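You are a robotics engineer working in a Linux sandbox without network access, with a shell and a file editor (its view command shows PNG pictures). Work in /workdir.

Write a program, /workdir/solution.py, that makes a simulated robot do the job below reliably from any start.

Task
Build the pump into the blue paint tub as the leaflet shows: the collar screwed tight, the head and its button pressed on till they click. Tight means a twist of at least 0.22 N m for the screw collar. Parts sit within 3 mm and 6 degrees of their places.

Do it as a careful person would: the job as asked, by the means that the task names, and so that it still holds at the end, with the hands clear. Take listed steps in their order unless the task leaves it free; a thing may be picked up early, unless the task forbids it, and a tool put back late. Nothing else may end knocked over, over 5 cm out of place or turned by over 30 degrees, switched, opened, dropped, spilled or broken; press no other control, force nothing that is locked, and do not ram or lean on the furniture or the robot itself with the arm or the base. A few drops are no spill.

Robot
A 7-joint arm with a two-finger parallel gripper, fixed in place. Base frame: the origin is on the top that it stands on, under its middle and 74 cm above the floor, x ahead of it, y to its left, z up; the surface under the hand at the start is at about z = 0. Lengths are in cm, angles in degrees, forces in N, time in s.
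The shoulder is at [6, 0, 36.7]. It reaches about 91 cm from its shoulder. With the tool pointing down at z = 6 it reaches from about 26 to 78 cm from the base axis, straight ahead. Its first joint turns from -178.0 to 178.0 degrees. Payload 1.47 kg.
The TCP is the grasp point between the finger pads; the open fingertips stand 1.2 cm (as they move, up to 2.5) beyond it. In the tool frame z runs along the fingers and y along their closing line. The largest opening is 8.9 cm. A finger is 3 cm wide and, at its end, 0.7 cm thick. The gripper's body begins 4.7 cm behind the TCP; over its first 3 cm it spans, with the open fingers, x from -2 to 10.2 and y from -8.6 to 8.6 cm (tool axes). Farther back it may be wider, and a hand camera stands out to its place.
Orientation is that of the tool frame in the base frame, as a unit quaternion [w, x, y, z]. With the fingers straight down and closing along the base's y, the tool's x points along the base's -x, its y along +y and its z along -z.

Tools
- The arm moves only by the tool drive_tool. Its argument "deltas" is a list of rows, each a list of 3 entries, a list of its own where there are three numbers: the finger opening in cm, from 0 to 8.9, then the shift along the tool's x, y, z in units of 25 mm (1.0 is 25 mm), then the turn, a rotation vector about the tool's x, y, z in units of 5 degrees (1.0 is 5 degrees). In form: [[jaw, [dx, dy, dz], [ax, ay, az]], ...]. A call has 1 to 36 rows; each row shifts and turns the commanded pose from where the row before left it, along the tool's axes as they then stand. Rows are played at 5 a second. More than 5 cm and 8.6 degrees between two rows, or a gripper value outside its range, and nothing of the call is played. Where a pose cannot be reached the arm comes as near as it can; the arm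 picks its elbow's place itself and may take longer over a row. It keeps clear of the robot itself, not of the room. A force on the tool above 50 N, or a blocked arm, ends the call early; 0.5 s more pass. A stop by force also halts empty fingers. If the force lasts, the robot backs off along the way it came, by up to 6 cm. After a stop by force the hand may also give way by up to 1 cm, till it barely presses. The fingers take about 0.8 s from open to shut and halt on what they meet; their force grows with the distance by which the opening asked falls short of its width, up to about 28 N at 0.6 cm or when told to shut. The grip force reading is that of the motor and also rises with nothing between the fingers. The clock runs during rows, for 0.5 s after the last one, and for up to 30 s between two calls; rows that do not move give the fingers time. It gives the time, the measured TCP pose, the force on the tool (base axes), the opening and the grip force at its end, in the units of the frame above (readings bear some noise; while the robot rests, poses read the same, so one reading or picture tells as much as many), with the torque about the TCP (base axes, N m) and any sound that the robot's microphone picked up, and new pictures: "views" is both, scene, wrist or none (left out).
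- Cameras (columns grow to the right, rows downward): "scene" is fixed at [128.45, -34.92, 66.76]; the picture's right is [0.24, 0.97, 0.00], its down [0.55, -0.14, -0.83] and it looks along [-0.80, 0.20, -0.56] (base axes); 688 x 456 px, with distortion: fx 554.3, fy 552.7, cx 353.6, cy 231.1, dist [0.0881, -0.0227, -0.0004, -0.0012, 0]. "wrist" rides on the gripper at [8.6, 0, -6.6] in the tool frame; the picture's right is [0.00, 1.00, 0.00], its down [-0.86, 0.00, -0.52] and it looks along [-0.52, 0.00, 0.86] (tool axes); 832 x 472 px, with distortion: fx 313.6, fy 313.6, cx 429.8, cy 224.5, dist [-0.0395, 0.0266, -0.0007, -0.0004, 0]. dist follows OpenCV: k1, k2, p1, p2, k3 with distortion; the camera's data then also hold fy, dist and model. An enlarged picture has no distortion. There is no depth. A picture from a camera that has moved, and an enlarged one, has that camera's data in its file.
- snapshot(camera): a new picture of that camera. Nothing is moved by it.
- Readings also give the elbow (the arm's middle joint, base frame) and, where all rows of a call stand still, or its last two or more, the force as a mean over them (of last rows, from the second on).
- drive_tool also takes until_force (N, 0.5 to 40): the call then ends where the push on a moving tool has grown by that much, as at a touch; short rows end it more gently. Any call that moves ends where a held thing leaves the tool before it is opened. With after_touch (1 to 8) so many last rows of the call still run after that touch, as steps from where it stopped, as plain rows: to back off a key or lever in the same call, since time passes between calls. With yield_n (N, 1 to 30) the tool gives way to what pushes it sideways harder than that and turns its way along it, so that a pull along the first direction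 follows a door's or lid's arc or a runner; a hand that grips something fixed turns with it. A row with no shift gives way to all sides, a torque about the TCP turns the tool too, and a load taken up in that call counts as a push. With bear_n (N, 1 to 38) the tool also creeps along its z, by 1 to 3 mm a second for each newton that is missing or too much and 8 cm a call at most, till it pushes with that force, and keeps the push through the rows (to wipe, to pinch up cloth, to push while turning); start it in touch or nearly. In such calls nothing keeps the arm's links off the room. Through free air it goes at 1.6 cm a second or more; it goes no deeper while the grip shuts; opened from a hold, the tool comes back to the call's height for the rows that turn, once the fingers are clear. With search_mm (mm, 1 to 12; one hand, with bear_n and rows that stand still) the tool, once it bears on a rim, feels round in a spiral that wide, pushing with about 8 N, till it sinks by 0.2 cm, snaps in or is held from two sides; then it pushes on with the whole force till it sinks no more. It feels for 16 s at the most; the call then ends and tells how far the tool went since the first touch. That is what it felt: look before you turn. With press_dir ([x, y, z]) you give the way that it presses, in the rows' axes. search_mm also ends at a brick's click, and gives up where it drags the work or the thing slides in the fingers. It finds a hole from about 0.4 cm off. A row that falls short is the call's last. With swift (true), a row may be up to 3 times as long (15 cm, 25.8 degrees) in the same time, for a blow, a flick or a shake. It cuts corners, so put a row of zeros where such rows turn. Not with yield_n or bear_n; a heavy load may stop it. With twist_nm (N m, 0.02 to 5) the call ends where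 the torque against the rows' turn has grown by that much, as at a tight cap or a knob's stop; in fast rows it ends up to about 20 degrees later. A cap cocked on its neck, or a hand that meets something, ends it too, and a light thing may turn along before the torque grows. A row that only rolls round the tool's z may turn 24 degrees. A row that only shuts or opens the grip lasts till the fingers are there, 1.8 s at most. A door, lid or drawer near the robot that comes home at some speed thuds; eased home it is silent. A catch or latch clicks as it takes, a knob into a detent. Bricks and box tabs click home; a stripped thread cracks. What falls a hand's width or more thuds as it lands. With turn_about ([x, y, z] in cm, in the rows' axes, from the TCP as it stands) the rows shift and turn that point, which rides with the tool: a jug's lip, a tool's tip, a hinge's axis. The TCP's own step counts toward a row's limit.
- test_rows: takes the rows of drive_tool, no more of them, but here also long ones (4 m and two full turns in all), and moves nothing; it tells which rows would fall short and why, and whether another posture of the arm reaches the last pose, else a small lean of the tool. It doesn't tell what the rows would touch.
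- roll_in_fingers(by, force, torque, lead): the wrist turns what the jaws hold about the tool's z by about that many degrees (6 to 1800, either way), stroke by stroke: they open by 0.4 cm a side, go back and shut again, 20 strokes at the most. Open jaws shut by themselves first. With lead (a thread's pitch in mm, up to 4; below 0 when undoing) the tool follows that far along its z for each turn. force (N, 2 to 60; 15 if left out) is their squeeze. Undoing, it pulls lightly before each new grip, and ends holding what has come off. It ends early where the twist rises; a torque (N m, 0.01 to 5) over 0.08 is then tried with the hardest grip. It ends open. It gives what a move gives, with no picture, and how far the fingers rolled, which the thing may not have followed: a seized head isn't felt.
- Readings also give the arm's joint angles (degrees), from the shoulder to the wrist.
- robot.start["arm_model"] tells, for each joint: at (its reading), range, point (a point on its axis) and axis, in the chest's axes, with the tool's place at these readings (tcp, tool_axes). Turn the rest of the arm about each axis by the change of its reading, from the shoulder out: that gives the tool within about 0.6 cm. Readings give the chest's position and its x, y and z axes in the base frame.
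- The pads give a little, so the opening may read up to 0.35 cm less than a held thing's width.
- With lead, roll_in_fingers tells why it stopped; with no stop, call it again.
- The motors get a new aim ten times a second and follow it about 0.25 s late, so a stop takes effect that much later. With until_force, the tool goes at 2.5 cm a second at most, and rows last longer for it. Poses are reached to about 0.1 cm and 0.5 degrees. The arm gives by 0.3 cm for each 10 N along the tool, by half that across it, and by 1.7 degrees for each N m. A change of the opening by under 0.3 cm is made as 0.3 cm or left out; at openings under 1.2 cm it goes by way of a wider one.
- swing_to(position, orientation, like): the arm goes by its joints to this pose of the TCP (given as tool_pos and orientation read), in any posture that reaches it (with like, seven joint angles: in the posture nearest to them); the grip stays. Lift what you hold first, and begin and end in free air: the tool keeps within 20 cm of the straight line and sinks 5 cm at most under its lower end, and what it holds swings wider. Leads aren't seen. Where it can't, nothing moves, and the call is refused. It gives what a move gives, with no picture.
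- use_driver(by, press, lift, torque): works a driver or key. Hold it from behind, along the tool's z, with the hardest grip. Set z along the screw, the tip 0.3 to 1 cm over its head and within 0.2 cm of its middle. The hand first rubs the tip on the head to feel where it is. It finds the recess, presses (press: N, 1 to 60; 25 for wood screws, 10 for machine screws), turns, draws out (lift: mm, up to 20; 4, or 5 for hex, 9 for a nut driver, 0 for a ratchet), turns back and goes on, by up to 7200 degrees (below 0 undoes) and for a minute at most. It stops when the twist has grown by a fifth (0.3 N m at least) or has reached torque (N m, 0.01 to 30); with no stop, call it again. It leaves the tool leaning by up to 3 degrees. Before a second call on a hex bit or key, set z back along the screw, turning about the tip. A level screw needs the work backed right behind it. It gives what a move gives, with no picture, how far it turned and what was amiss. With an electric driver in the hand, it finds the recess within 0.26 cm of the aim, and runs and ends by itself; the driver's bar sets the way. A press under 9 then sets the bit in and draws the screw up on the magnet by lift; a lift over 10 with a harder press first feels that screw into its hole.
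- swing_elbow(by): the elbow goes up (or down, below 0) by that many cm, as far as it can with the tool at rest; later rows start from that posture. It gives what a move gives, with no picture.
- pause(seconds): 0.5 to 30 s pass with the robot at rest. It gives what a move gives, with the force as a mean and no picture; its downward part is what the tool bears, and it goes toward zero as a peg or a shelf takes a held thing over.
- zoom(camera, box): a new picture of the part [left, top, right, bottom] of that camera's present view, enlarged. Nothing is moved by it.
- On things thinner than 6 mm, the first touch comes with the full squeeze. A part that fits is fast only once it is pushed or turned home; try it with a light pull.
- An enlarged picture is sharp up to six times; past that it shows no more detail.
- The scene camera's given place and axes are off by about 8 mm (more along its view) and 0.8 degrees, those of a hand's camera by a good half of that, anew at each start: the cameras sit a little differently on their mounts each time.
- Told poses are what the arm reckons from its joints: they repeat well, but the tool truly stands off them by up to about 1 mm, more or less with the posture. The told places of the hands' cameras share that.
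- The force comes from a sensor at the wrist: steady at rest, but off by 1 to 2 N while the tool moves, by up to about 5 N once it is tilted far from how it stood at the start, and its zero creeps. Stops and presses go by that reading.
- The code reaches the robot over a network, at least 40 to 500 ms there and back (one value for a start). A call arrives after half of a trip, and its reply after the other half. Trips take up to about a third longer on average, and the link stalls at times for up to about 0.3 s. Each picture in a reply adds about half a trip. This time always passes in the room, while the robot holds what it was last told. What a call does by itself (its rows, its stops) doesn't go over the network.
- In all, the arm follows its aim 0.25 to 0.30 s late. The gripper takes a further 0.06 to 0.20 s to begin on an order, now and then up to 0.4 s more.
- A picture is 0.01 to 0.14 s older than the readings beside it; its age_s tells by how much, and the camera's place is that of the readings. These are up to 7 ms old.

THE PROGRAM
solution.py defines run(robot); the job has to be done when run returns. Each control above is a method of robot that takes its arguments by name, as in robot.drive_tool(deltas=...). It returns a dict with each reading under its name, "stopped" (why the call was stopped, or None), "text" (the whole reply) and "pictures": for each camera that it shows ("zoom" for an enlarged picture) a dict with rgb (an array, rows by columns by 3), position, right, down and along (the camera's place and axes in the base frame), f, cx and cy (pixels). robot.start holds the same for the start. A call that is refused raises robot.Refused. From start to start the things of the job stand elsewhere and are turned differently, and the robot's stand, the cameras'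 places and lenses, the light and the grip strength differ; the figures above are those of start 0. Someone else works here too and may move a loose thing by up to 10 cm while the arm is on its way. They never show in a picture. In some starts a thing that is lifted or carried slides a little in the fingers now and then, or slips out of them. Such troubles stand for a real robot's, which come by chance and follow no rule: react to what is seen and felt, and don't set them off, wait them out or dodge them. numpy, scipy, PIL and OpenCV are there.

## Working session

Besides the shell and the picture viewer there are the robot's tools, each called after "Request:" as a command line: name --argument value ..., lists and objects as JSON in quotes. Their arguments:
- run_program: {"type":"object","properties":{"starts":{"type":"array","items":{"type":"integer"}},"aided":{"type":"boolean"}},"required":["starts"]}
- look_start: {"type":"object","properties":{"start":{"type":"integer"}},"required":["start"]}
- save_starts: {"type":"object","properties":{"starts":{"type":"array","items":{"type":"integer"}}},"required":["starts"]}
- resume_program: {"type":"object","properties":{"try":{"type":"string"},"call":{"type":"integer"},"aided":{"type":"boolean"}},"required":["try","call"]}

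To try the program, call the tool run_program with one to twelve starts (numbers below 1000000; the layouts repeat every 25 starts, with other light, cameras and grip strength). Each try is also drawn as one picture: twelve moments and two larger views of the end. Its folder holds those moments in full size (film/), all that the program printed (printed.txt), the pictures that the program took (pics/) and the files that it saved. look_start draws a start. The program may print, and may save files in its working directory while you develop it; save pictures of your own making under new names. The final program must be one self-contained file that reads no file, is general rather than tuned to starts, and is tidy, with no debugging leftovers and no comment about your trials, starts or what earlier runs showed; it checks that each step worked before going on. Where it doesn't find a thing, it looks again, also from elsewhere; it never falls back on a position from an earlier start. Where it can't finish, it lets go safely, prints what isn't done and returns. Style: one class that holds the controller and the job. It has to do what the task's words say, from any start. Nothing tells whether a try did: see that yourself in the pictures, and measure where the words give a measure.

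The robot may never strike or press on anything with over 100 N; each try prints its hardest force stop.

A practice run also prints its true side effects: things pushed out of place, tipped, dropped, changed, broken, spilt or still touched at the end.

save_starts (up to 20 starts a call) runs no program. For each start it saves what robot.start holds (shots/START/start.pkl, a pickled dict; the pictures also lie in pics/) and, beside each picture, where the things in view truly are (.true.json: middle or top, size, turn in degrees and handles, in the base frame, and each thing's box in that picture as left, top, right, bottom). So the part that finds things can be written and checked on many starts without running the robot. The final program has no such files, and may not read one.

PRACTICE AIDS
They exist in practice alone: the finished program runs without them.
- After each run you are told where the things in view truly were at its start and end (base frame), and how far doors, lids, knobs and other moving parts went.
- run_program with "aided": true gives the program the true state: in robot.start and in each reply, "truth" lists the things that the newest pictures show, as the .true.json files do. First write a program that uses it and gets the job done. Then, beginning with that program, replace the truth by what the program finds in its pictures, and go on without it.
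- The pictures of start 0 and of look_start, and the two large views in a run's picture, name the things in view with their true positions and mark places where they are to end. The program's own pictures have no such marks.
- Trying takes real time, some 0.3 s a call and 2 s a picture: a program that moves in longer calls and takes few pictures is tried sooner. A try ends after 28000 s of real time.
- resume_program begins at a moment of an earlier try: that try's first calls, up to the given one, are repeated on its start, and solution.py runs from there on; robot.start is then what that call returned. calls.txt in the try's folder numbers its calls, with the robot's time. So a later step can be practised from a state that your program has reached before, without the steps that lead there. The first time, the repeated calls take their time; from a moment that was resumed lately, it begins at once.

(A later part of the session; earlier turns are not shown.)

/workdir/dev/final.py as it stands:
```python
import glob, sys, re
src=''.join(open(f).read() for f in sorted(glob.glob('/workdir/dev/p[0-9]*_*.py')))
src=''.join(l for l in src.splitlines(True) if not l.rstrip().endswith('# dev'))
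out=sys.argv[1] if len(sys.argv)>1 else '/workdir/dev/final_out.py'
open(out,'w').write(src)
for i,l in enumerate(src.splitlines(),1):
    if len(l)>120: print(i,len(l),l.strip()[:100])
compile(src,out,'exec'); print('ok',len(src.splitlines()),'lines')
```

```bash
cd /workdir; cp dev/final_v5.py solution.py; for s in 71 96; do grep -A22 -m1 '== bush' runs/046_start$s/log.txt | cut -c1-170; echo; done; grep -B7 -A1 '!! setback' runs/046_start98/log.txt | cut -c1-200;  grep -A5 -m1 '== bush' runs/040_start46/log.txt | cut -c1-170
```

```text
[228|286|440|v32] == bush 262 231
   stack ['scene'] [0.04 0.04] 0.57 err [0.07 0.05 0.09] lea
[236|297|455|v33] locate bush 1.36 ['0.96@0', '0.31@87', '0.28@180'] [74.04  3.96  0.07] err [0.04 0.06 0.07] lean 0/0
   plan bush direct  lean 0 [0.   0.   3.28] 0.4s
[240|304|461|v35] pick bush sup 0.91 d 0.07 err [0.11 0.03 0.08] lean 0/0 tool lean 0
[249|314|468|v36] !! setback: the bush is not between the fingers as it should be
[251|320|472|v36] == bush 262 234
   stack ['scene'] [0.04 0.04] 0.69 err [0.06 0.05 0.09] lea
[258|329|486|v37] locate bush 1.36 ['0.97@0', '0.28@86', '0.37@52'] [78.57  7.2   0.14] err [0.07 0.   0.14] lean 0/0
   plan bush direct  lean 10 [0.56 0.33 3.46] 0.5s
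[262|336|493|v39] pick bush sup 0.93 d 0.02 err [ 0.06 -0.01  0.15] lean 0/0 tool lean 10
   stack ['scene'] [0.04 0.04] 0.70 err [0.06 0.05 0.09] lea
   stack ['wrist', 'scene'] [0.04 0.05] 0.87 err [0.07 0.06 0.09] lea
[278|353|515|v40] held bush sup ['0.89', '0.06'] err [ 0.07 -0.05  0.1 ] lean 0/0 slid [0.01 0.07 0.01] [ 0. -0.  0.] | piston err [ 0.09 -0.01  0.08] lean 0/0
   entry [0. 0.] z 20.24 [-0.2  0.  -0.4] None
   lowered z 14.85 want 14.84 [0.1 0.1 0. ] None
   stack ['wrist', 'scene'] [ 0.03 -0.01] 0.66 err [0.09 0.05 0.09] lea
[293|368|539|v41] seated bush 0.93/0.98 [ 0.08  0.06 14.35] err [0.14 0.01 0.15] lean 0/0
[293|368|540|v42] == collar 262 234
   stack ['scene'] [0.01 0.01] 0.60 err [0.08 0.07 0.09] lea
[300|376|550|v43] locate collar 1.44 ['0.83@0', '0.60@180', '0.26@93'] [20.52 48.71  0.15] err [0.02 0.11 0.15] lean 0/0
   plan collar direct  lean 0 [0.   0.   3.01] 0.4s
[304|382|556|v45] pick collar sup 0.89 d 0.04 err [0.02 0.1  0.11] lean 0/0 tool lean 0

[220|292|416|v26] == bush 262 246
   stack ['scene'] [0.   0.02] 0.73 err [-0.04  0.1   0.08] 
[227|302|433|v27] locate bush 1.38 ['0.96@0', '0.29@87', '0.30@88'] [73.91  4.08  0.1 ] err [-0.09  0.18  0.1 ] lean 0/0
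   plan bush direct  lean 0 [0.   0.   3.28] 0.3s
[231|310|439|v29] pick bush sup 0.91 d 0.07 err [-0.06  0.12  0.12] lean 0/0 tool lean 0
[240|321|447|v30] !! setback: the bush is not between the fingers as it should be
[242|326|451|v30] == bush 262 246
   stack ['scene'] [-0.    0.03] 0.65 err [-0.04  0.11  0.08] 
[249|334|463|v31] locate bush 1.22 ['0.95@0', '0.24@87', '0.20@48'] [69.22 11.66  0.1 ] err [-0.08  0.16  0.1 ] lean 0/0
   plan bush direct  lean 0 [0.   0.   3.28] 0.6s
[253|341|469|v33] pick bush sup 0.90 d 0.06 err [-0.04  0.12  0.13] lean 0/0 tool lean 0
   stack ['scene'] [0.01 0.02] 0.09 err [-0.03  0.09  0.08] 
   stack ['wrist'] [0.   0.06] 0.75 err [-0.04  0.14  0.08] 
   stack ['wrist', 'scene'] [-0.   -0.03] 0.69 err [-0.04  0.11  0.08] 
[274|366|501|v35] held bush sup ['0.90', '0.51'] err [-0.27  0.1   0.04] lean 1/1 slid [-0.22  0.05  0.13] [ 0.1 -1.2  0. ] | piston err [-0.22  0.14 -0.17] lean 0/0
   entry [0. 0.] z 20.31 [ 0.1 -0.1  0.2] None
   lowered z 14.67 want 14.77 [0.  0.  0.1] None
   stack ['wrist', 'scene'] [-0.01 -0.02] 0.63 err [-0.05  0.09  0.08] 
[289|382|531|v36] seated bush 0.94/0.98 [ 0.02  0.09 14.21] err [-0.21  0.11  0.01] lean 1/0
[289|382|532|v37] == collar 262 246
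   stack ['scene'] [-0. -0.] 0.67 err [-0.04  0.1   0.08] 
[296|391|542|v38] locate collar 1.44 ['0.90@0', '0.61@180', '0.22@91'] [20.38 48.67  0.11] err [-0.12  0.07  0.11] lean 0/0
   plan collar direct  lean 0 [0.   0.   3.01] 0.4s

   stack ['scene'] [0.01 0.03] 0.82 err [ 0.08  0.08 -0.03] 
[255|391|514|v27] locate bush 1.38 ['0.96@0', '0.31@47', '0.32@53'] [ 26.1  -14.61  -0.01] err [ 0.1   0.09 -0.01] lean 0/0
   plan bush direct  lean 10 [-0.56  0.33  3.46] 0.7s
[259|398|521|v29] pick bush sup 0.95 d 0.06 err [ 0.1   0.03 -0.01] lean 0/0 tool lean 10
   stack ['scene'] [0.01 0.03] 0.83 err [ 0.08  0.08 -0.03] 
   STOPPED swing_to the held thing left the tool; the commanded pose is now the measured one [42.85, 2.76, 21.81] [2.3, 4.3, 2.7]
   heard thud swing_to
[268|413|534|v30] !! setback: the arm was stopped on its way (the held thing left the tool; the commanded pose is now the measured one)
[269|414|535|v30] == bush 370 210
--
[290|435|566|v34] locate bush 1.17 ['0.79@180', '0.36@0', '0.31@54'] [51.04  4.07  2.07] err [0.04 0.07 0.07] lean 180/180
   plan bush direct  NONE 0.0s
   plan bush REGRASP  lean 120 [ 0.57 -0.98 -0.61] 1.4s
[294|447|577|v36] pick bush sup 0.81 d 0.13 err [-0.09  0.07  0.08] lean 180/180 tool lean 60
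   REFUSED swing_to it found no way there; nothing moved [ 25.  58.  -2.  80. -30.  94. 156.] [-30.  18.   0. 125.  -0.  73.  -0.] [ 34. -17.  16.]
   STOPPED swing_to the held thing left the tool; the commanded pose is now the measured one [34.46, -16.87, 16.06] [0.8, -0.3, 0.0]
   heard thud swing_to
[301|463|593|v37] !! setback: the arm was stopped on its way (the held thing left the tool; the commanded pose is now the measured one)
[302|465|594|v37] == bush 370 233
[218|281|407|v26] == bush 262 261
   stack ['scene'] [-0. -0.] 0.64 err [-0.03 -0.07  0.04] 
[225|291|421|v27] locate bush 1.30 ['0.94@0', '0.28@89', '0.32@50'] [74.01  3.86  0.04] err [ 0.01 -0.04  0.04] lean 0/0
   plan bush direct  lean 0 [0.   0.   3.28] 0.4s
[229|298|427|v29] pick bush sup 0.90 d 0.07 err [-0.02  0.02  0.03] lean 0/0 tool lean 0
   stack ['scene'] [-0. -0.] 0.61 err [-0.03 -0.07  0.04] 
```

```bash
cd /workdir; echo "import sys; sys.path.insert(0,'/workdir/dev'); from log import run" > solution.py
```

```text
(no output)
```

Request:
run_program --starts '[102,104,105,106,107,108,109,110]' --aided true

```text
start 102: the program ran to its end; ended at 957 s after 592 calls; force stops 0; side effects: none; picture: runs/047_start102/film.png
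truly, at the start (base frame, cm): blue paint tub middle [44.3, 24.0, 7.5], turned 4.0 degrees; pump barrel middle [48.5, 41.0, 1.5], turned 93.0 degrees; valve ball middle [31.3, 19.2, 0.7], turned 38.0 degrees; pump spring middle [51.4, 37.4, 2.0], turned 47.0 degrees; pump piston middle [37.2, 36.6, 4.3], turned -3.0 degrees; guide bush middle [63.1, 28.1, 1.8], turned -33.0 degrees; lock sleeve middle [56.6, 14.5, 1.3], turned 171.0 degrees; screw collar middle [18.9, 11.2, 1.5], turned -15.0 degrees; pump head middle [71.1, 33.4, 5.6], turned 76.0 degrees; blue button middle [13.4, 45.8, 0.9], turned 41.0 degrees; leaflet middle [44.2, 55.7, 13.3], turned 1.0 degrees; well rack middle [23.0, 31.0, 2.4], turned 0.0 degrees
truly, at the end (base frame, cm): blue paint tub middle [44.3, 24.1, 7.5], turned -2.0 degrees; lock sleeve middle [44.2, 24.2, 17.9], turned 111.0 degrees; screw collar middle [44.3, 24.1, 15.1], turned -103.0 degrees; pump head middle [44.1, 21.0, 21.3], turned -1.0 degrees; blue button middle [44.2, 24.2, 23.4], turned -108.0 degrees; well rack middle [23.0, 31.0, 2.4], turned 0.0 degrees
[507|836|1205|v60] setback: the button is not between the fingers as it should be
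[592|957|1415|v68] DONE

start 104: the program ran to its end; ended at 962 s after 638 calls; force stops 0; side effects: none; picture: runs/047_start104/film.png
truly, at the start (base frame, cm): blue paint tub middle [42.3, 31.6, 7.5], turned -7.0 degrees; pump barrel middle [29.7, 32.1, 1.5], turned -178.0 degrees; valve ball middle [12.5, 30.1, 0.7], turned 166.0 degrees; pump spring middle [53.2, 21.8, 2.0], turned 41.0 degrees; pump piston middle [29.5, 15.4, 4.3], turned -104.0 degrees; guide bush middle [43.7, 19.8, 1.0], turned -93.0 degrees; lock sleeve middle [76.1, 23.4, 1.3], turned 138.0 degrees; screw collar middle [10.6, 36.0, 1.5], turned -159.0 degrees; pump head middle [70.1, 34.2, 5.6], turned 93.0 degrees; blue button middle [33.0, 43.0, 0.9], turned -143.0 degrees; well rack middle [23.0, 31.0, 2.4], turned 0.0 degrees; leaflet middle [43.0, 57.7, 13.3], turned 0.0 degrees
truly, at the end (base frame, cm): blue paint tub middle [42.3, 31.7, 7.5], turned -11.0 degrees; lock sleeve middle [42.3, 31.6, 17.9], turned 92.0 degrees; screw collar middle [42.3, 31.7, 15.1], turned -119.0 degrees; pump head middle [41.7, 28.5, 21.3], turned -10.0 degrees; blue button middle [42.3, 31.6, 23.4], turned 172.0 degrees; well rack middle [23.0, 31.0, 2.4], turned 0.0 degrees; leaflet middle [43.0, 57.7, 13.3], turned 0.0 degrees
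[434|597|874|v50] setback: the arm was stopped on its way (the held thing left the tool; the commanded pose is now the measured one)
[637|962|1512|v75] DONE

start 105: the program ran to its end; ended at 959 s after 598 calls; force stops 0; side effects: none; picture: runs/047_start105/film.png
truly, at the start (base frame, cm): blue paint tub middle [30.1, 31.4, 7.5], turned -178.0 degrees; pump barrel middle [13.9, 38.8, 1.5], turned 158.0 degrees; valve ball middle [33.4, 43.9, 0.7], turned 0.0 degrees; pump spring middle [41.6, 44.4, 2.0], turned 107.0 degrees; pump piston middle [19.6, 71.5, 4.3], turned -135.0 degrees; guide bush middle [31.2, 7.6, 1.0], turned 80.0 degrees; lock sleeve middle [26.0, -3.5, 1.3], turned 139.0 degrees; screw collar middle [14.0, 62.2, 1.5], turned -62.0 degrees; pump head middle [38.7, 14.7, 5.6], turned 4.0 degrees; blue button middle [37.2, 48.8, 0.9], turned -3.0 degrees; leaflet middle [56.6, 38.7, 13.3], turned -89.0 degrees; peg rack middle [30.5, 17.4, 2.7], turned -86.0 degrees; well rack middle [31.0, 57.0, 2.4], turned -90.0 degrees
truly, at the end (base frame, cm): blue paint tub middle [30.7, 31.5, 7.5], turned -179.0 degrees; lock sleeve middle [30.8, 31.7, 17.9], turned 98.0 degrees; screw collar middle [30.7, 31.5, 15.1], turned 138.0 degrees; pump head middle [30.7, 34.8, 21.3], turned -178.0 degrees; blue button middle [30.8, 31.6, 23.4], turned 153.0 degrees; peg rack middle [30.4, 17.3, 2.7], turned -86.0 degrees; leaflet middle [56.6, 38.7, 13.3], turned -89.0 degrees; well rack middle [31.0, 57.0, 2.4], turned -90.0 degrees
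[145|242|313|v19] setback: the spring is no longer where it was
[598|958|1452|v67] DONE

start 106: the program ran to its end; ended at 824 s after 582 calls; force stops 0; side effects: none; picture: runs/047_start106/film.png
truly, at the start (base frame, cm): blue paint tub middle [53.6, 15.9, 7.5], turned 153.0 degrees; pump barrel middle [46.9, 40.1, 1.5], turned 69.0 degrees; valve ball middle [38.7, 3.0, 0.7], turned -45.0 degrees; pump spring middle [57.2, 32.9, 2.0], turned -49.0 degrees; pump piston middle [21.5, 39.8, 4.3], turned -50.0 degrees; guide bush middle [39.7, 31.2, 1.0], turned -39.0 degrees; lock sleeve middle [65.4, 2.7, 1.3], turned 118.0 degrees; screw collar middle [9.8, 24.4, 1.5], turned -160.0 degrees; pump head middle [78.3, 37.5, 5.6], turned 71.0 degrees; blue button middle [35.7, 14.7, 0.9], turned 94.0 degrees
truly, at the end (base frame, cm): blue paint tub middle [53.5, 16.1, 7.5], turned 145.0 degrees; lock sleeve middle [53.5, 16.2, 17.9], turned 72.0 degrees; screw collar middle [53.5, 16.1, 15.1], turned 43.0 degrees; pump head middle [55.3, 18.8, 21.3], turned 145.0 degrees; blue button middle [53.5, 16.2, 23.4], turned 4.0 degrees; peg rack middle [72.7, 31.0, 2.7], turned -19.0 degrees; well rack middle [28.0, 31.0, 2.4], turned 0.0 degrees; leaflet middle [44.6, 57.3, 13.3], turned 0.0 degrees
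[582|824|1365|v60] DONE

start 107: the program ran to its end; ended at 800 s after 564 calls; force stops 0; side effects: none; picture: runs/047_start107/film.png
truly, at the start (base frame, cm): blue paint tub middle [41.1, 12.5, 7.5], turned 84.0 degrees; pump barrel middle [35.8, 31.0, 1.5], turned 9.0 degrees; valve ball middle [24.7, 32.1, 0.7], turned 91.0 degrees; pump spring middle [52.6, 16.7, 2.0], turned 103.0 degrees; pump piston middle [8.9, 43.0, 4.3], turned -109.0 degrees; guide bush middle [67.6, 23.6, 1.0], turned 59.0 degrees; lock sleeve middle [71.4, 32.0, 1.3], turned -164.0 degrees; screw collar middle [2.0, 36.1, 1.5], turned 74.0 degrees; pump head middle [61.2, 39.0, 5.6], turned 90.0 degrees; blue button middle [24.9, 20.6, 0.9], turned 88.0 degrees; leaflet middle [41.3, 55.2, 13.3], turned -1.0 degrees; well rack middle [18.0, 31.0, 2.4], turned 0.0 degrees
truly, at the end (base frame, cm): blue paint tub middle [41.2, 12.3, 7.5], turned 78.0 degrees; lock sleeve middle [41.2, 12.3, 17.9], turned 120.0 degrees; screw collar middle [41.2, 12.3, 15.1], turned 111.0 degrees; pump head middle [44.3, 11.7, 21.3], turned 78.0 degrees; blue button middle [41.2, 12.3, 23.4], turned 29.0 degrees
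[564|800|1332|v60] DONE

start 108: the program ran to its end; ended at 845 s after 600 calls; force stops 0; side effects: none; picture: runs/047_start108/film.png
truly, at the start (base frame, cm): blue paint tub middle [57.1, -16.8, 7.5], turned 38.0 degrees; pump barrel middle [37.3, -5.3, 2.3], turned -10.0 degrees; valve ball middle [27.6, 3.1, 0.7], turned -41.0 degrees; pump spring middle [70.3, -25.2, 2.8], turned 26.0 degrees; pump piston middle [35.0, 16.6, 4.3], turned 88.0 degrees; guide bush middle [73.2, -36.5, 1.0], turned -25.0 degrees; lock sleeve middle [61.1, -5.1, 1.3], turned 73.0 degrees; screw collar middle [40.9, -14.7, 1.5], turned -37.0 degrees; pump head middle [76.2, -23.2, 5.6], turned 47.0 degrees; blue button middle [54.2, -0.6, 0.9], turned 57.0 degrees; well rack middle [41.7, 2.1, 2.4], turned -45.0 degrees; leaflet middle [75.5, 4.7, 13.3], turned -43.0 degrees
truly, at the end (base frame, cm): blue paint tub middle [57.2, -16.7, 7.5], turned 33.0 degrees; lock sleeve middle [57.3, -16.7, 17.9], turned -88.0 degrees; screw collar middle [57.2, -16.7, 15.1], turned 116.0 degrees; pump head middle [59.0, -19.4, 21.3], turned 33.0 degrees; blue button middle [57.3, -16.8, 23.4], turned -18.0 degrees; leaflet middle [75.5, 4.7, 13.3], turned -43.0 degrees; peg rack middle [68.4, -26.8, 2.7], turned -43.0 degrees; well rack middle [41.7, 2.1, 2.4], turned -45.0 degrees
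[241|321|427|v30] setback: the bush is not between the fingers as it should be
[599|845|1348|v65] DONE

start 109: the program ran to its end; ended at 861 s after 619 calls; force stops 0; side effects: none; picture: runs/047_start109/film.png
truly, at the start (base frame, cm): blue paint tub middle [41.6, 36.3, 7.5], turned 149.0 degrees; pump barrel middle [39.0, 14.2, 1.5], turned 176.0 degrees; valve ball middle [39.9, 22.4, 0.7], turned 171.0 degrees; pump spring middle [56.4, 31.4, 2.0], turned -19.0 degrees; pump piston middle [12.2, 45.4, 4.3], turned 16.0 degrees; guide bush middle [75.1, 31.0, 1.0], turned -169.0 degrees; lock sleeve middle [85.6, 14.7, 1.3], turned -59.0 degrees; screw collar middle [31.3, 17.6, 1.5], turned -92.0 degrees; pump head middle [67.3, 39.3, 5.6], turned 94.0 degrees; blue button middle [7.9, 40.2, 0.9], turned 50.0 degrees; well rack middle [23.0, 31.0, 2.4], turned 0.0 degrees; leaflet middle [43.0, 57.7, 13.3], turned 0.0 degrees; peg rack middle [64.6, 31.1, 2.7], turned 4.0 degrees
truly, at the end (base frame, cm): blue paint tub middle [41.5, 36.3, 7.5], turned 142.0 degrees; lock sleeve middle [41.6, 36.5, 17.9], turned -101.0 degrees; screw collar middle [41.5, 36.3, 15.1], turned 13.0 degrees; pump head middle [43.6, 39.0, 21.3], turned 142.0 degrees; blue button middle [41.7, 36.6, 23.4], turned -70.0 degrees; leaflet middle [43.0, 57.7, 13.3], turned 0.0 degrees; well rack middle [23.0, 31.0, 2.4], turned 0.0 degrees
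[194|279|381|v24] setback: the arm was stopped on its way (the held thing left the tool; the commanded pose is now the measured one)
[618|861|1373|v70] DONE

start 110: the program ran to its end; ended at 906 s after 592 calls; force stops 0; side effects: none; picture: runs/047_start110/film.png
truly, at the start (base frame, cm): blue paint tub middle [54.3, -12.0, 7.5], turned -45.0 degrees; pump barrel middle [26.8, -9.9, 1.8], turned 142.0 degrees; valve ball middle [29.3, 5.8, 0.7], turned -9.0 degrees; pump spring middle [76.1, -17.6, 2.0], turned -104.0 degrees; pump piston middle [40.0, -17.4, 4.3], turned -93.0 degrees; guide bush middle [71.1, -29.8, 1.0], turned 74.0 degrees; lock sleeve middle [50.7, -36.0, 1.3], turned -136.0 degrees; screw collar middle [40.9, -6.9, 1.5], turned -45.0 degrees; pump head middle [69.6, -21.7, 5.6], turned 47.0 degrees; blue button middle [17.9, -9.1, 0.9], turned -76.0 degrees; peg rack middle [61.8, -25.4, 2.7], turned -43.0 degrees
truly, at the end (base frame, cm): blue paint tub middle [54.2, -12.1, 7.5], turned -54.0 degrees; lock sleeve middle [54.1, -12.2, 17.9], turned 136.0 degrees; screw collar middle [54.2, -12.1, 15.1], turned -18.0 degrees; pump head middle [51.6, -14.1, 21.3], turned -53.0 degrees; blue button middle [54.1, -12.2, 23.4], turned -166.0 degrees; leaflet middle [60.5, 9.2, 13.3], turned -45.0 degrees; well rack middle [34.6, 2.1, 2.4], turned -45.0 degrees; peg rack middle [61.8, -25.4, 2.7], turned -43.0 degrees
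[590|906|1459|v60] DONE
```

```bash
cd /workdir && python dev/final.py && cp dev/final_out.py solution.py && cmp solution.py dev/final_v5.py; wc solution.py; sed -n 1,330p solution.py
```

```text
ok 1878 lines
  1878  12693 104608 solution.py
"""Builds the paint pump into the blue tub, in the order of the leaflet.

Lengths are in cm, angles in degrees and forces in N. A pose is a 4 x 4 matrix in the base frame.
A part's own frame has its origin under its middle and its z along its axis, upward as it is built in.
"""
import contextlib
import functools
import itertools

import cv2
import numpy as np
from scipy.spatial.transform import Rotation

UP = np.array([0.0, 0.0, 1.0])


def unit(v):
    return v / np.maximum(np.linalg.norm(v, axis=-1, keepdims=True), 1e-12)


def pose(shift=(0, 0, 0), turn=(0, 0, 0)):
    """The pose (or poses) that turns by a rotation vector (degrees) and then shifts."""
    shift, turn = np.broadcast_arrays(np.asarray(shift, float), np.asarray(turn, float))
    matrix = np.tile(np.eye(4), shift.shape[:-1] + (1, 1))
    matrix[..., :3, :3] = Rotation.from_rotvec(np.radians(turn).reshape(-1, 3)).as_matrix().reshape(*turn.shape, 3)
    matrix[..., :3, 3] = shift
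    return matrix


def spin(angle):
    return pose(turn=np.multiply.outer(angle, UP))


def raised(frame, height, way=UP):
    return pose(np.multiply.outer(height, way)) @ frame


def moved(frame, points):
    """Points of a frame (or of many frames) in the outer frame."""
    return points @ np.swapaxes(frame[..., :3, :3], -1, -2) + frame[..., None, :3, 3]


def turn_between(first, second):
    """The rotation vector (degrees, outer axes) that takes the first frame's axes to the second's."""
    change = second[..., :3, :3] @ np.swapaxes(first[..., :3, :3], -1, -2)
    return np.degrees(Rotation.from_matrix(change).as_rotvec())


def heading(vector):
    return np.degrees(np.arctan2(vector[..., 1], vector[..., 0]))


def lean_of(frame):
    """The angle between a frame's z and the vertical."""
    return np.degrees(np.arccos(np.clip(frame[..., 2, 2], -1, 1)))


def wrapped(angle):
    return (angle + 180) % 360 - 180


def level(angle):
    return np.stack([np.cos(np.radians(angle)), np.sin(np.radians(angle)), 0.0 * angle], -1)


def grid(*values):
    """All combinations of some values, as one flat array for each."""
    return [each.ravel() for each in np.meshgrid(*values)]


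def hand_frame(yaw, tilt, place=(0, 0, 0)):
    """The tool pointing down with its camera toward yaw; a tilt above 0 lifts the camera's side."""
    return pose(place) @ spin(yaw) @ pose(turn=np.multiply.outer(tilt, [0, -1, 0])) @ pose(turn=(180, 0, 0))


def fingertip(opening):
    """How far the fingertips stand beyond the TCP."""
    return np.sqrt(30.25 - (opening / 2 - 0.9) ** 2) - 2.99


def lathe(profile, frame=None, smooth=()):
    """A solid of revolution from its (radius, height) outline; smooth lists corners that show no edge."""
    profile = np.array(profile, float)
    size = np.round((profile.max(0) + [1, 2]) / GRAIN).astype(int)
    inside = np.zeros(size[::-1], np.uint8)
    cv2.fillPoly(inside, [np.round((profile + [0, 1]) / GRAIN * 16).astype(np.int32)], 1, shift=4)
    depth = cv2.distanceTransform(1 - inside, cv2.DIST_L2, 5) - cv2.distanceTransform(inside, cv2.DIST_L2, 5)
    return dict(profile=profile, smooth=smooth, depth=depth * GRAIN, frame=pose() if frame is None else frame)


def rod(radius, length, frame):
    return lathe([(0, 0), (radius, 0), (radius, length), (0, length)], frame)


def prism(section, half):
    """A convex (y, z) outline, counterclockwise, drawn out from x = -half to half."""
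    section = np.array(section, float)
    side = unit(np.roll(section, -1, 0) - section)
    return dict(section=section, half=half, normals=side[:, ::-1] * [1, -1], frame=pose())


def slab(half, y_from, y_to, z_from, z_to):
    return prism([(y_from, z_from), (y_to, z_from), (y_to, z_to), (y_from, z_to)], half)


def tube(outer, inner, length, y):
    return lathe([(0, 0), (outer, 0), (outer, length), (inner, length), (inner, 0.1), (0, 0.1)], pose((0, y, PLATE)))


GRAIN = 0.025
PLATE = 0.8
ON_PEG = 3.95
SHAPES = {
    "tub": [lathe([(0, 0), (7, 0), (7, 11.2), (6.4, 12.3), (2.15, 13.2), (2.15, 15), (1.65, 15), (1.65, 2), (0, 2)],
                  smooth=(1, 4, 7))],
    "barrel": [lathe([(0, 0), (0.48, 0), (0.6, 0.25), (0.6, 4.45), (1.1, 4.95), (1.1, 6.05), (1.45, 6.65),
                      (1.45, 13.48), (2.1, 13.48), (2.1, 13.9), (1.3, 13.9), (1.14, 13.7), (1.14, 7), (0, 7)],
                     smooth=(2, 12))],
    "ball": [lathe([(0.65 * np.sin(a), 0.65 - 0.65 * np.cos(a)) for a in np.linspace(0, np.pi, 13)])],
    "spring": [lathe([(0.82, 0), (1.02, 0), (1.02, 3.92), (0.82, 3.92), (0.82, 0)], smooth=(0, 4))],
    "piston": [lathe([(0, 0), (0.95, 0), (1.1, 0.15), (1.1, 1.45), (0.6, 1.45), (0.6, 8.35), (0.45, 8.53), (0, 8.53)],
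                     smooth=(1, 4, 5))],
    "bush": [lathe([(0.65, 0), (0.97, 0), (1.14, 0.25), (1.14, 1.2), (1.85, 1.2), (1.85, 2), (0.65, 2), (0.65, 0)],
                   smooth=(2, 7))],
    "collar": [lathe([(2.25, 0), (2.7, 0), (2.7, 3), (0.74, 3), (0.74, 2.7), (2.25, 2.7), (2.25, 0)],
                     smooth=(4, 5, 6))],
    "sleeve": [lathe([(0.67, 0), (1.2, 0), (1.2, 2.6), (0.67, 2.6), (0.67, 0)], smooth=(4,))],
    "head": [lathe([(0, 1.4), (0.65, 1.4), (0.65, 0), (1.2, 0), (1.2, 1.8), (1.9, 1.8), (1.9, 3.6), (1.02, 3.6),
                    (1.02, 2.9), (0, 2.9)], smooth=(1, 8)),
             rod(0.5, 5.47, pose((1.5, 0, 2.47), (0, 94.1, 0))), rod(0.5, 1.5, pose((6.96, 0, 2.08), (0, 145, 0)))],
    "button": [lathe([(0, 0), (0.85, 0), (0.98, 0.2), (0.98, 0.7), (1.5, 0.7), (1.5, 1.41), (1.2, 1.7), (0, 1.7)])],
    "well rack": [slab(3.5, -11.5, 11.5, 0, PLATE), tube(1.15, 0.7, 4.0, 8), tube(1.7, 1.25, 1.2, 0),
                  tube(0.9, 0.4, 0.7, -8)],
    "peg rack": [slab(3.5, -11.5, 11.5, 0, PLATE), rod(0.55, 4.5, pose((0, 8, PLATE))),
                 rod(0.55, 1.2, pose((0, 0, PLATE))), rod(0.75, 1.2, pose((0, -8, PLATE)))],
    "leaflet": [prism([(-9.65, 0.3), (-9.15, 0), (5.9, 26.2), (5.4, 26.5)], 21), slab(21, -9, 9.65, 0, 0.3)],
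    "wall": [slab(150, 9.65, 60, -1, 150)],
    "stand": [slab(14.5, -15, 21.5, 7, 10), rod(12, 7, pose()), rod(3.5, 90, pose((-10, 16.6, 10)))],
    "column": [rod(7.5, 33, pose((6, 0, 10)))],
}
RACKS = ("well rack", "peg rack")
STEPS = ("barrel", "ball", "spring", "piston", "bush", "collar", "sleeve", "head", "button")
# For each part: its width where it is gripped, the heights between which it has that width, the heights between
# which the fingers have to stay, and the height above which they have to stay for it to go into its place.
GRIPS = {
    "barrel": (2.9, (6.65, 13.48), (-99, 13.3), 8.0),
    "ball": (1.3, (0.55, 0.75), (-99, 99), 0.0),
    "spring": (2.04, (0, 3.92), (-99, 99), 1.6),
    "piston": (1.2, (1.45, 8.35), (1.6, 99), 4.0),
    "bush": (3.7, (1.2, 2.0), (-99, 99), 0.8),
    "collar": (5.4, (0, 3.0), (-99, 99), 0.8),
    "sleeve": (2.4, (0, 2.6), (-99, 99), 0.5),
    "head": (3.8, (1.8, 3.6), (-99, 99), 1.0),
    "button": (3.0, (0.7, 1.41), (-99, 99), 0.78),
}
# For each part: the height at which it comes to rest when put in, that of the rim under the fingers, and that of
# the top of what is built by then.
LEVELS = {
    "barrel": (1.52, 15.0, 15.0), "ball": (6.65, 15.45, 15.45), "spring": (8.55, 15.45, 15.45),
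    "piston": (12.5, 15.45, 15.45), "bush": (14.22, 15.45, 21.05), "collar": (14.6, 13.3, 21.05),
    "sleeve": (16.6, 16.6, 21.05), "head": (20.1, 19.2, 21.05), "button": (22.6, 23.2, 23.25),
}
TALL = ("piston", "head")
FASTENED = {"collar": 13.6, "head": 19.6, "button": 22.5}
# For the parts that end deep in the barrel: the radii and the height at which they show from above.
IN_BORE = {"ball": ((0.3, 0.4, 0.5), 7.3), "spring": ((0.95, 1.0, 1.05), 8.55)}
MOUTH = 15.45
PITCH = 0.4
ATTEMPTS = 7
LABEL_HALF = 84
TIGHT = 0.3
HARDEST = 45
SPREAD = 1.6
RISE = 6.0
HOVER = 2.0
OVERHANG = 4.0
CRAMPED = (7.5, (0, -12, 12, -22, 22))
TILTS = np.arange(-40, 66, 5)
STILL = np.zeros((2, 3))
SLIGHT = (0.2, 0.2, 0.02, 0.3, 0.3, 1)
DRAWN_IN = (-28, 0, 116, 0, 92)
# Colours as ranges of red and of blue against green, and of lightness: logarithms, with the table's wood as zero.
COLOURS = {
    "wood": ((-0.09, 0.1), (-0.17, 0.14), (-1, 1)),
    "white": ((-0.34, -0.08), (0.2, 0.58), (-0.15, 3)),
    "paper": ((-0.4, -0.05), (0.2, 0.7), (-0.6, 3)),
    "grey": ((-0.34, -0.1), (0.25, 0.62), (-0.7, 0.15)),
    "black": ((-0.4, 0.15), (-0.2, 0.65), (-6, -0.47)),
    "steel": ((-0.32, -0.04), (0.12, 0.55), (-6, 3)),
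    "blue": ((-3, -0.1), (0.65, 4), (-6, 3)),
    "red": ((0.4, 4), (-2, 2), (-6, 3)),
    "yellow": ((-0.15, 0.25), (-5, -0.3), (-1, 3)),
    "green": ((-1.5, -0.42), (0.05, 0.6), (-2, 3)),
}
# For each thing: its colour, its thickness, and the angles of its axis from the vertical at which it can rest.
LOOKS = {
    "tub": ("blue", 12, (0,)), "well rack": ("green", 7, (0,)), "head": ("white", 3.8, (0, 90, 180, 270)),
    "peg rack": ("green", 7, (0,)), "barrel": ("white", 2.9, (84.6,)), "collar": ("black", 5, (0, 90, 180)),
    "bush": ("grey", 3.5, (0, 53, 90, 180)), "piston": ("yellow", 1.6, (0, 94)), "sleeve": ("red", 2.4, (0, 90)),
    "button": ("blue", 2.8, (0, 45, 90, 180)), "spring": ("steel", 2.2, (0, 90)), "ball": ("steel", 1.3, (0,)),
}


class Setback(Exception):
    """A step went wrong in a way that a new look and a new attempt may mend."""


class PumpBuilder:
    """Finds the parts, moves the arm and builds the pump."""

    def __init__(self, robot):
        self.robot = robot
        self.model = {key: np.array(value, float) for key, value in robot.start["arm_model"].items()}
        self.chest = pose(robot.start["chest position"])
        self.mounts = {"wrist": pose(), "scene": pose()}  # how each camera sits off its told pose
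        self.things = {"stand": pose(), "column": pose()}  # the map: each known thing's pose
        self.lost = {}  # where a part that is not on the map was last
        self.sights = []  # pictures of the part that is to be picked
        self.table = np.zeros((0, 3))  # places on the table that are well inside its edges
        self.label = 0.0  # the heading of the middle of the tub's label
        self.built = ["tub"]
        self.held, self.hold, self.width = None, pose(), 0.0  # the part in the fingers, its pose there, their gap
        self.tried = []  # the tool poses in which the present part has been approached
        self.near_seat = self.clicked = False
        self.zero = np.zeros(3)
        self.note(robot.start)
        self.opening = min(self.reading["gripper_width"], 8.9)
        self.cameras = {camera: self.view_of(camera, picture) for camera, picture in robot.start["pictures"].items()}
        self.cameras["wrist"]["told"] = np.linalg.inv(self.tool) @ self.cameras["wrist"]["told"]

    # The arm's geometry

    def chain(self, angles):
        """For sets of joint angles: the tool's pose, and a point on each joint's axis and that axis."""
        frame = np.tile(self.chest, (len(angles), 1, 1))
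        points, axes = [], []
        for point, axis, change in zip(self.model["point"], unit(self.model["axis"]), (angles - self.model["at"]).T):
            points.append(frame[:, :3, :3] @ point + frame[:, :3, 3])
            axes.append(frame[:, :3, :3] @ axis)
            frame = frame @ pose(point, np.outer(change, axis)) @ pose(-point)
        tool = pose(self.model["tcp"])
        tool[:3, :3] = Rotation.from_matrix(self.model["tool_axes"].T).as_matrix()
        return frame @ tool, np.stack(points, 1), np.stack(axes, 1)

    def postures(self, frames, seed=None):
        """Joint angles for tool poses, with the elbow up, and for each a cost that is infinite if out of reach."""
        low, high = (self.model["range"] + [8, -8]).T
        low[3] = 34
        if seed is None:
            swivel = heading(frames[:, :3, 3] - 25 * frames[:, :3, 2] - self.model["point"][0])
            roll = wrapped(swivel - heading(frames[:, :3, 1]) - 90)
            seed = np.c_[swivel, np.tile([20, 0, 100, 0, 60], (len(frames), 1)), roll]
        angles = np.broadcast_to(seed, (len(frames), 7)).astype(float)
        for _ in range(16):
            tool, points, axes = self.chain(angles)
            miss = np.c_[frames[:, :3, 3] - tool[:, :3, 3], 0.4 * turn_between(tool, frames)]
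            effect = np.concatenate([np.radians(np.cross(axes, tool[:, None, :3, 3] - points)), 0.4 * axes], 2)
            back = np.clip(angles, low, high) - angles
            stiffness = np.where(back != 0, 1.0, 2e-4)
            stiffness[:, 2], back[:, 2] = 2e-4, -angles[:, 2]
            system = effect @ np.swapaxes(effect, 1, 2) + stiffness[:, None] * np.eye(7)
            step = np.linalg.solve(system, effect @ miss[..., None] + (stiffness * back)[..., None])[..., 0]
            angles = angles + step / np.maximum(1, abs(step).max(1, keepdims=True) / 25)
        reached = (np.linalg.norm(miss, axis=1) < 0.3) & np.all((angles > low - 3) & (angles < high + 3), 1)
        reached &= abs(angles[:, 2]) < 55
        strain = (np.maximum(0, 1 - np.minimum(angles - low, high - angles) / 25) ** 2).sum(1)
        strain += (angles[:, 2] / 40) ** 2 + 0.3 * (angles[:, 4] / 90) ** 2 + 0.2 * (angles[:, 6] / 180) ** 2
        return angles, np.where(reached, strain, np.inf)

    @staticmethod
    def hand_spheres(opening):
        """Spheres (x, y, z, radius in the tool frame) that fill the fingers, the gripper and its camera."""
        tip, half = fingertip(opening), opening / 2
        pivot, root = np.array([3.5, -9.1]), np.array([half + 2.6, tip - 6.1])
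        knuckle = pivot + 0.6 * (root - pivot) + 1.2 * unit(root - pivot)[::-1] * [1, -1]
        side = [(x, half + 0.35, tip - 0.35, 0.35) for x in (-1.15, -0.4, 0.4, 1.15)]
        side += [(x, half + 0.65, tip - back, 0.65) for x in (-0.85, 0, 0.85) for back in (1.2, 2.2, 3.2)]
        side += [(0, half + 1.3, tip - 4.7, 1.3), (0, *(root + [0.2, -0.6]), 1.5), (0, *knuckle, 1.7),
                 (0, 3, -7.8, 2.9), (0, 1.7, -11.5, 4.1), (-4.2, 1, -10.6, 2.6), (0, 4.5, -17, 3.3)]
        body = [(0, 0, -7.4, 2.7), (9.4, 0, -7.8, 2.9), (6, 0, -11, 2.4), (0, 0, -17, 5.2), (0, 0, -24, 6)]
        return np.vstack([side, np.array(side) * [1, -1, 1, 1], body])

    def shape_of(self, name):
        return self.placed(SHAPES[name], self.things[name])

    def room(self, centres, radii, skip=()):
        """For each set of spheres, the least gap to the table and the things on it (8 cm at the most)."""
        gap = np.minimum(centres[..., 2] - radii, 8.0)
        gap[(gap > 0.1) & (gap < 1.5)] = 1.5
        for name, frame in self.things.items():
            if name not in skip and name != self.held:
                centre, size = self.middle(SHAPES[name])
                local = (centres - frame[:3, 3]) @ frame[:3, :3]
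                near = np.linalg.norm(local - centre, axis=-1) - size - radii < gap
                reach = np.broadcast_to(radii, gap.shape)[near] + (0.4 if name in ("leaflet", "wall", "stand") else 0)
                gap[near] = np.minimum(gap[near], self.distance(SHAPES[name], local[near]) - reach)
        return gap.min(-1)

    def hand_room(self, frames, opening, skip=()):
        spheres = self.hand_spheres(opening)
        return self.room(moved(frames, spheres[:, :3]), spheres[:, 3], skip)

    def arm_room(self, angles):
        """The gap between the arm's links in these postures and all else."""
        _, shoulder, _, elbow, forearm, _, wrist = np.moveaxis(self.chain(angles)[1], 1, 0)
        centres = [shoulder + k * (elbow - shoulder) for k in (0.6, 0.8)]
        centres += [elbow + k * (forearm - elbow) for k in (0, 0.2, 0.4, 0.6, 0.8, 1)] + [wrist]
        return self.room(np.stack(centres, 1), 7.0, skip=["column"])

    def part_room(self, name, frames, skip=()):
        """The gap between a part at these poses and all else."""
        rings = [self.skin(piece, 8) for piece in SHAPES[name]]
        points = np.vstack([np.vstack([ring, (ring[1:] + ring[:-1]) / 2]).reshape(-1, 3) for ring in rings])
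        return self.room(moved(frames, points), 0.0, (name, *skip))

    def path_room(self, angles):
        """The gap that the arm, the hand and what it holds have in these postures."""
        frames = self.chain(angles)[0]
        gap = np.minimum(self.hand_room(frames, self.opening), self.arm_room(angles) + 1.5)
        return np.minimum(gap, self.part_room(self.held, frames @ self.hold)) if self.held else gap

    # Moving

    def note(self, reply):
        """Takes in the readings of a reply."""
        self.reading = reply
        self.angles = np.array(reply["joint angles"], float)
        self.tool = pose(reply["tool_pos"])
        self.tool[:3, :3] = Rotation.from_quat(np.roll(reply["orientation"], -1)).as_matrix()
        self.clicked |= any(word in str(reply.get("heard")) for word in ("snap", "click"))
```

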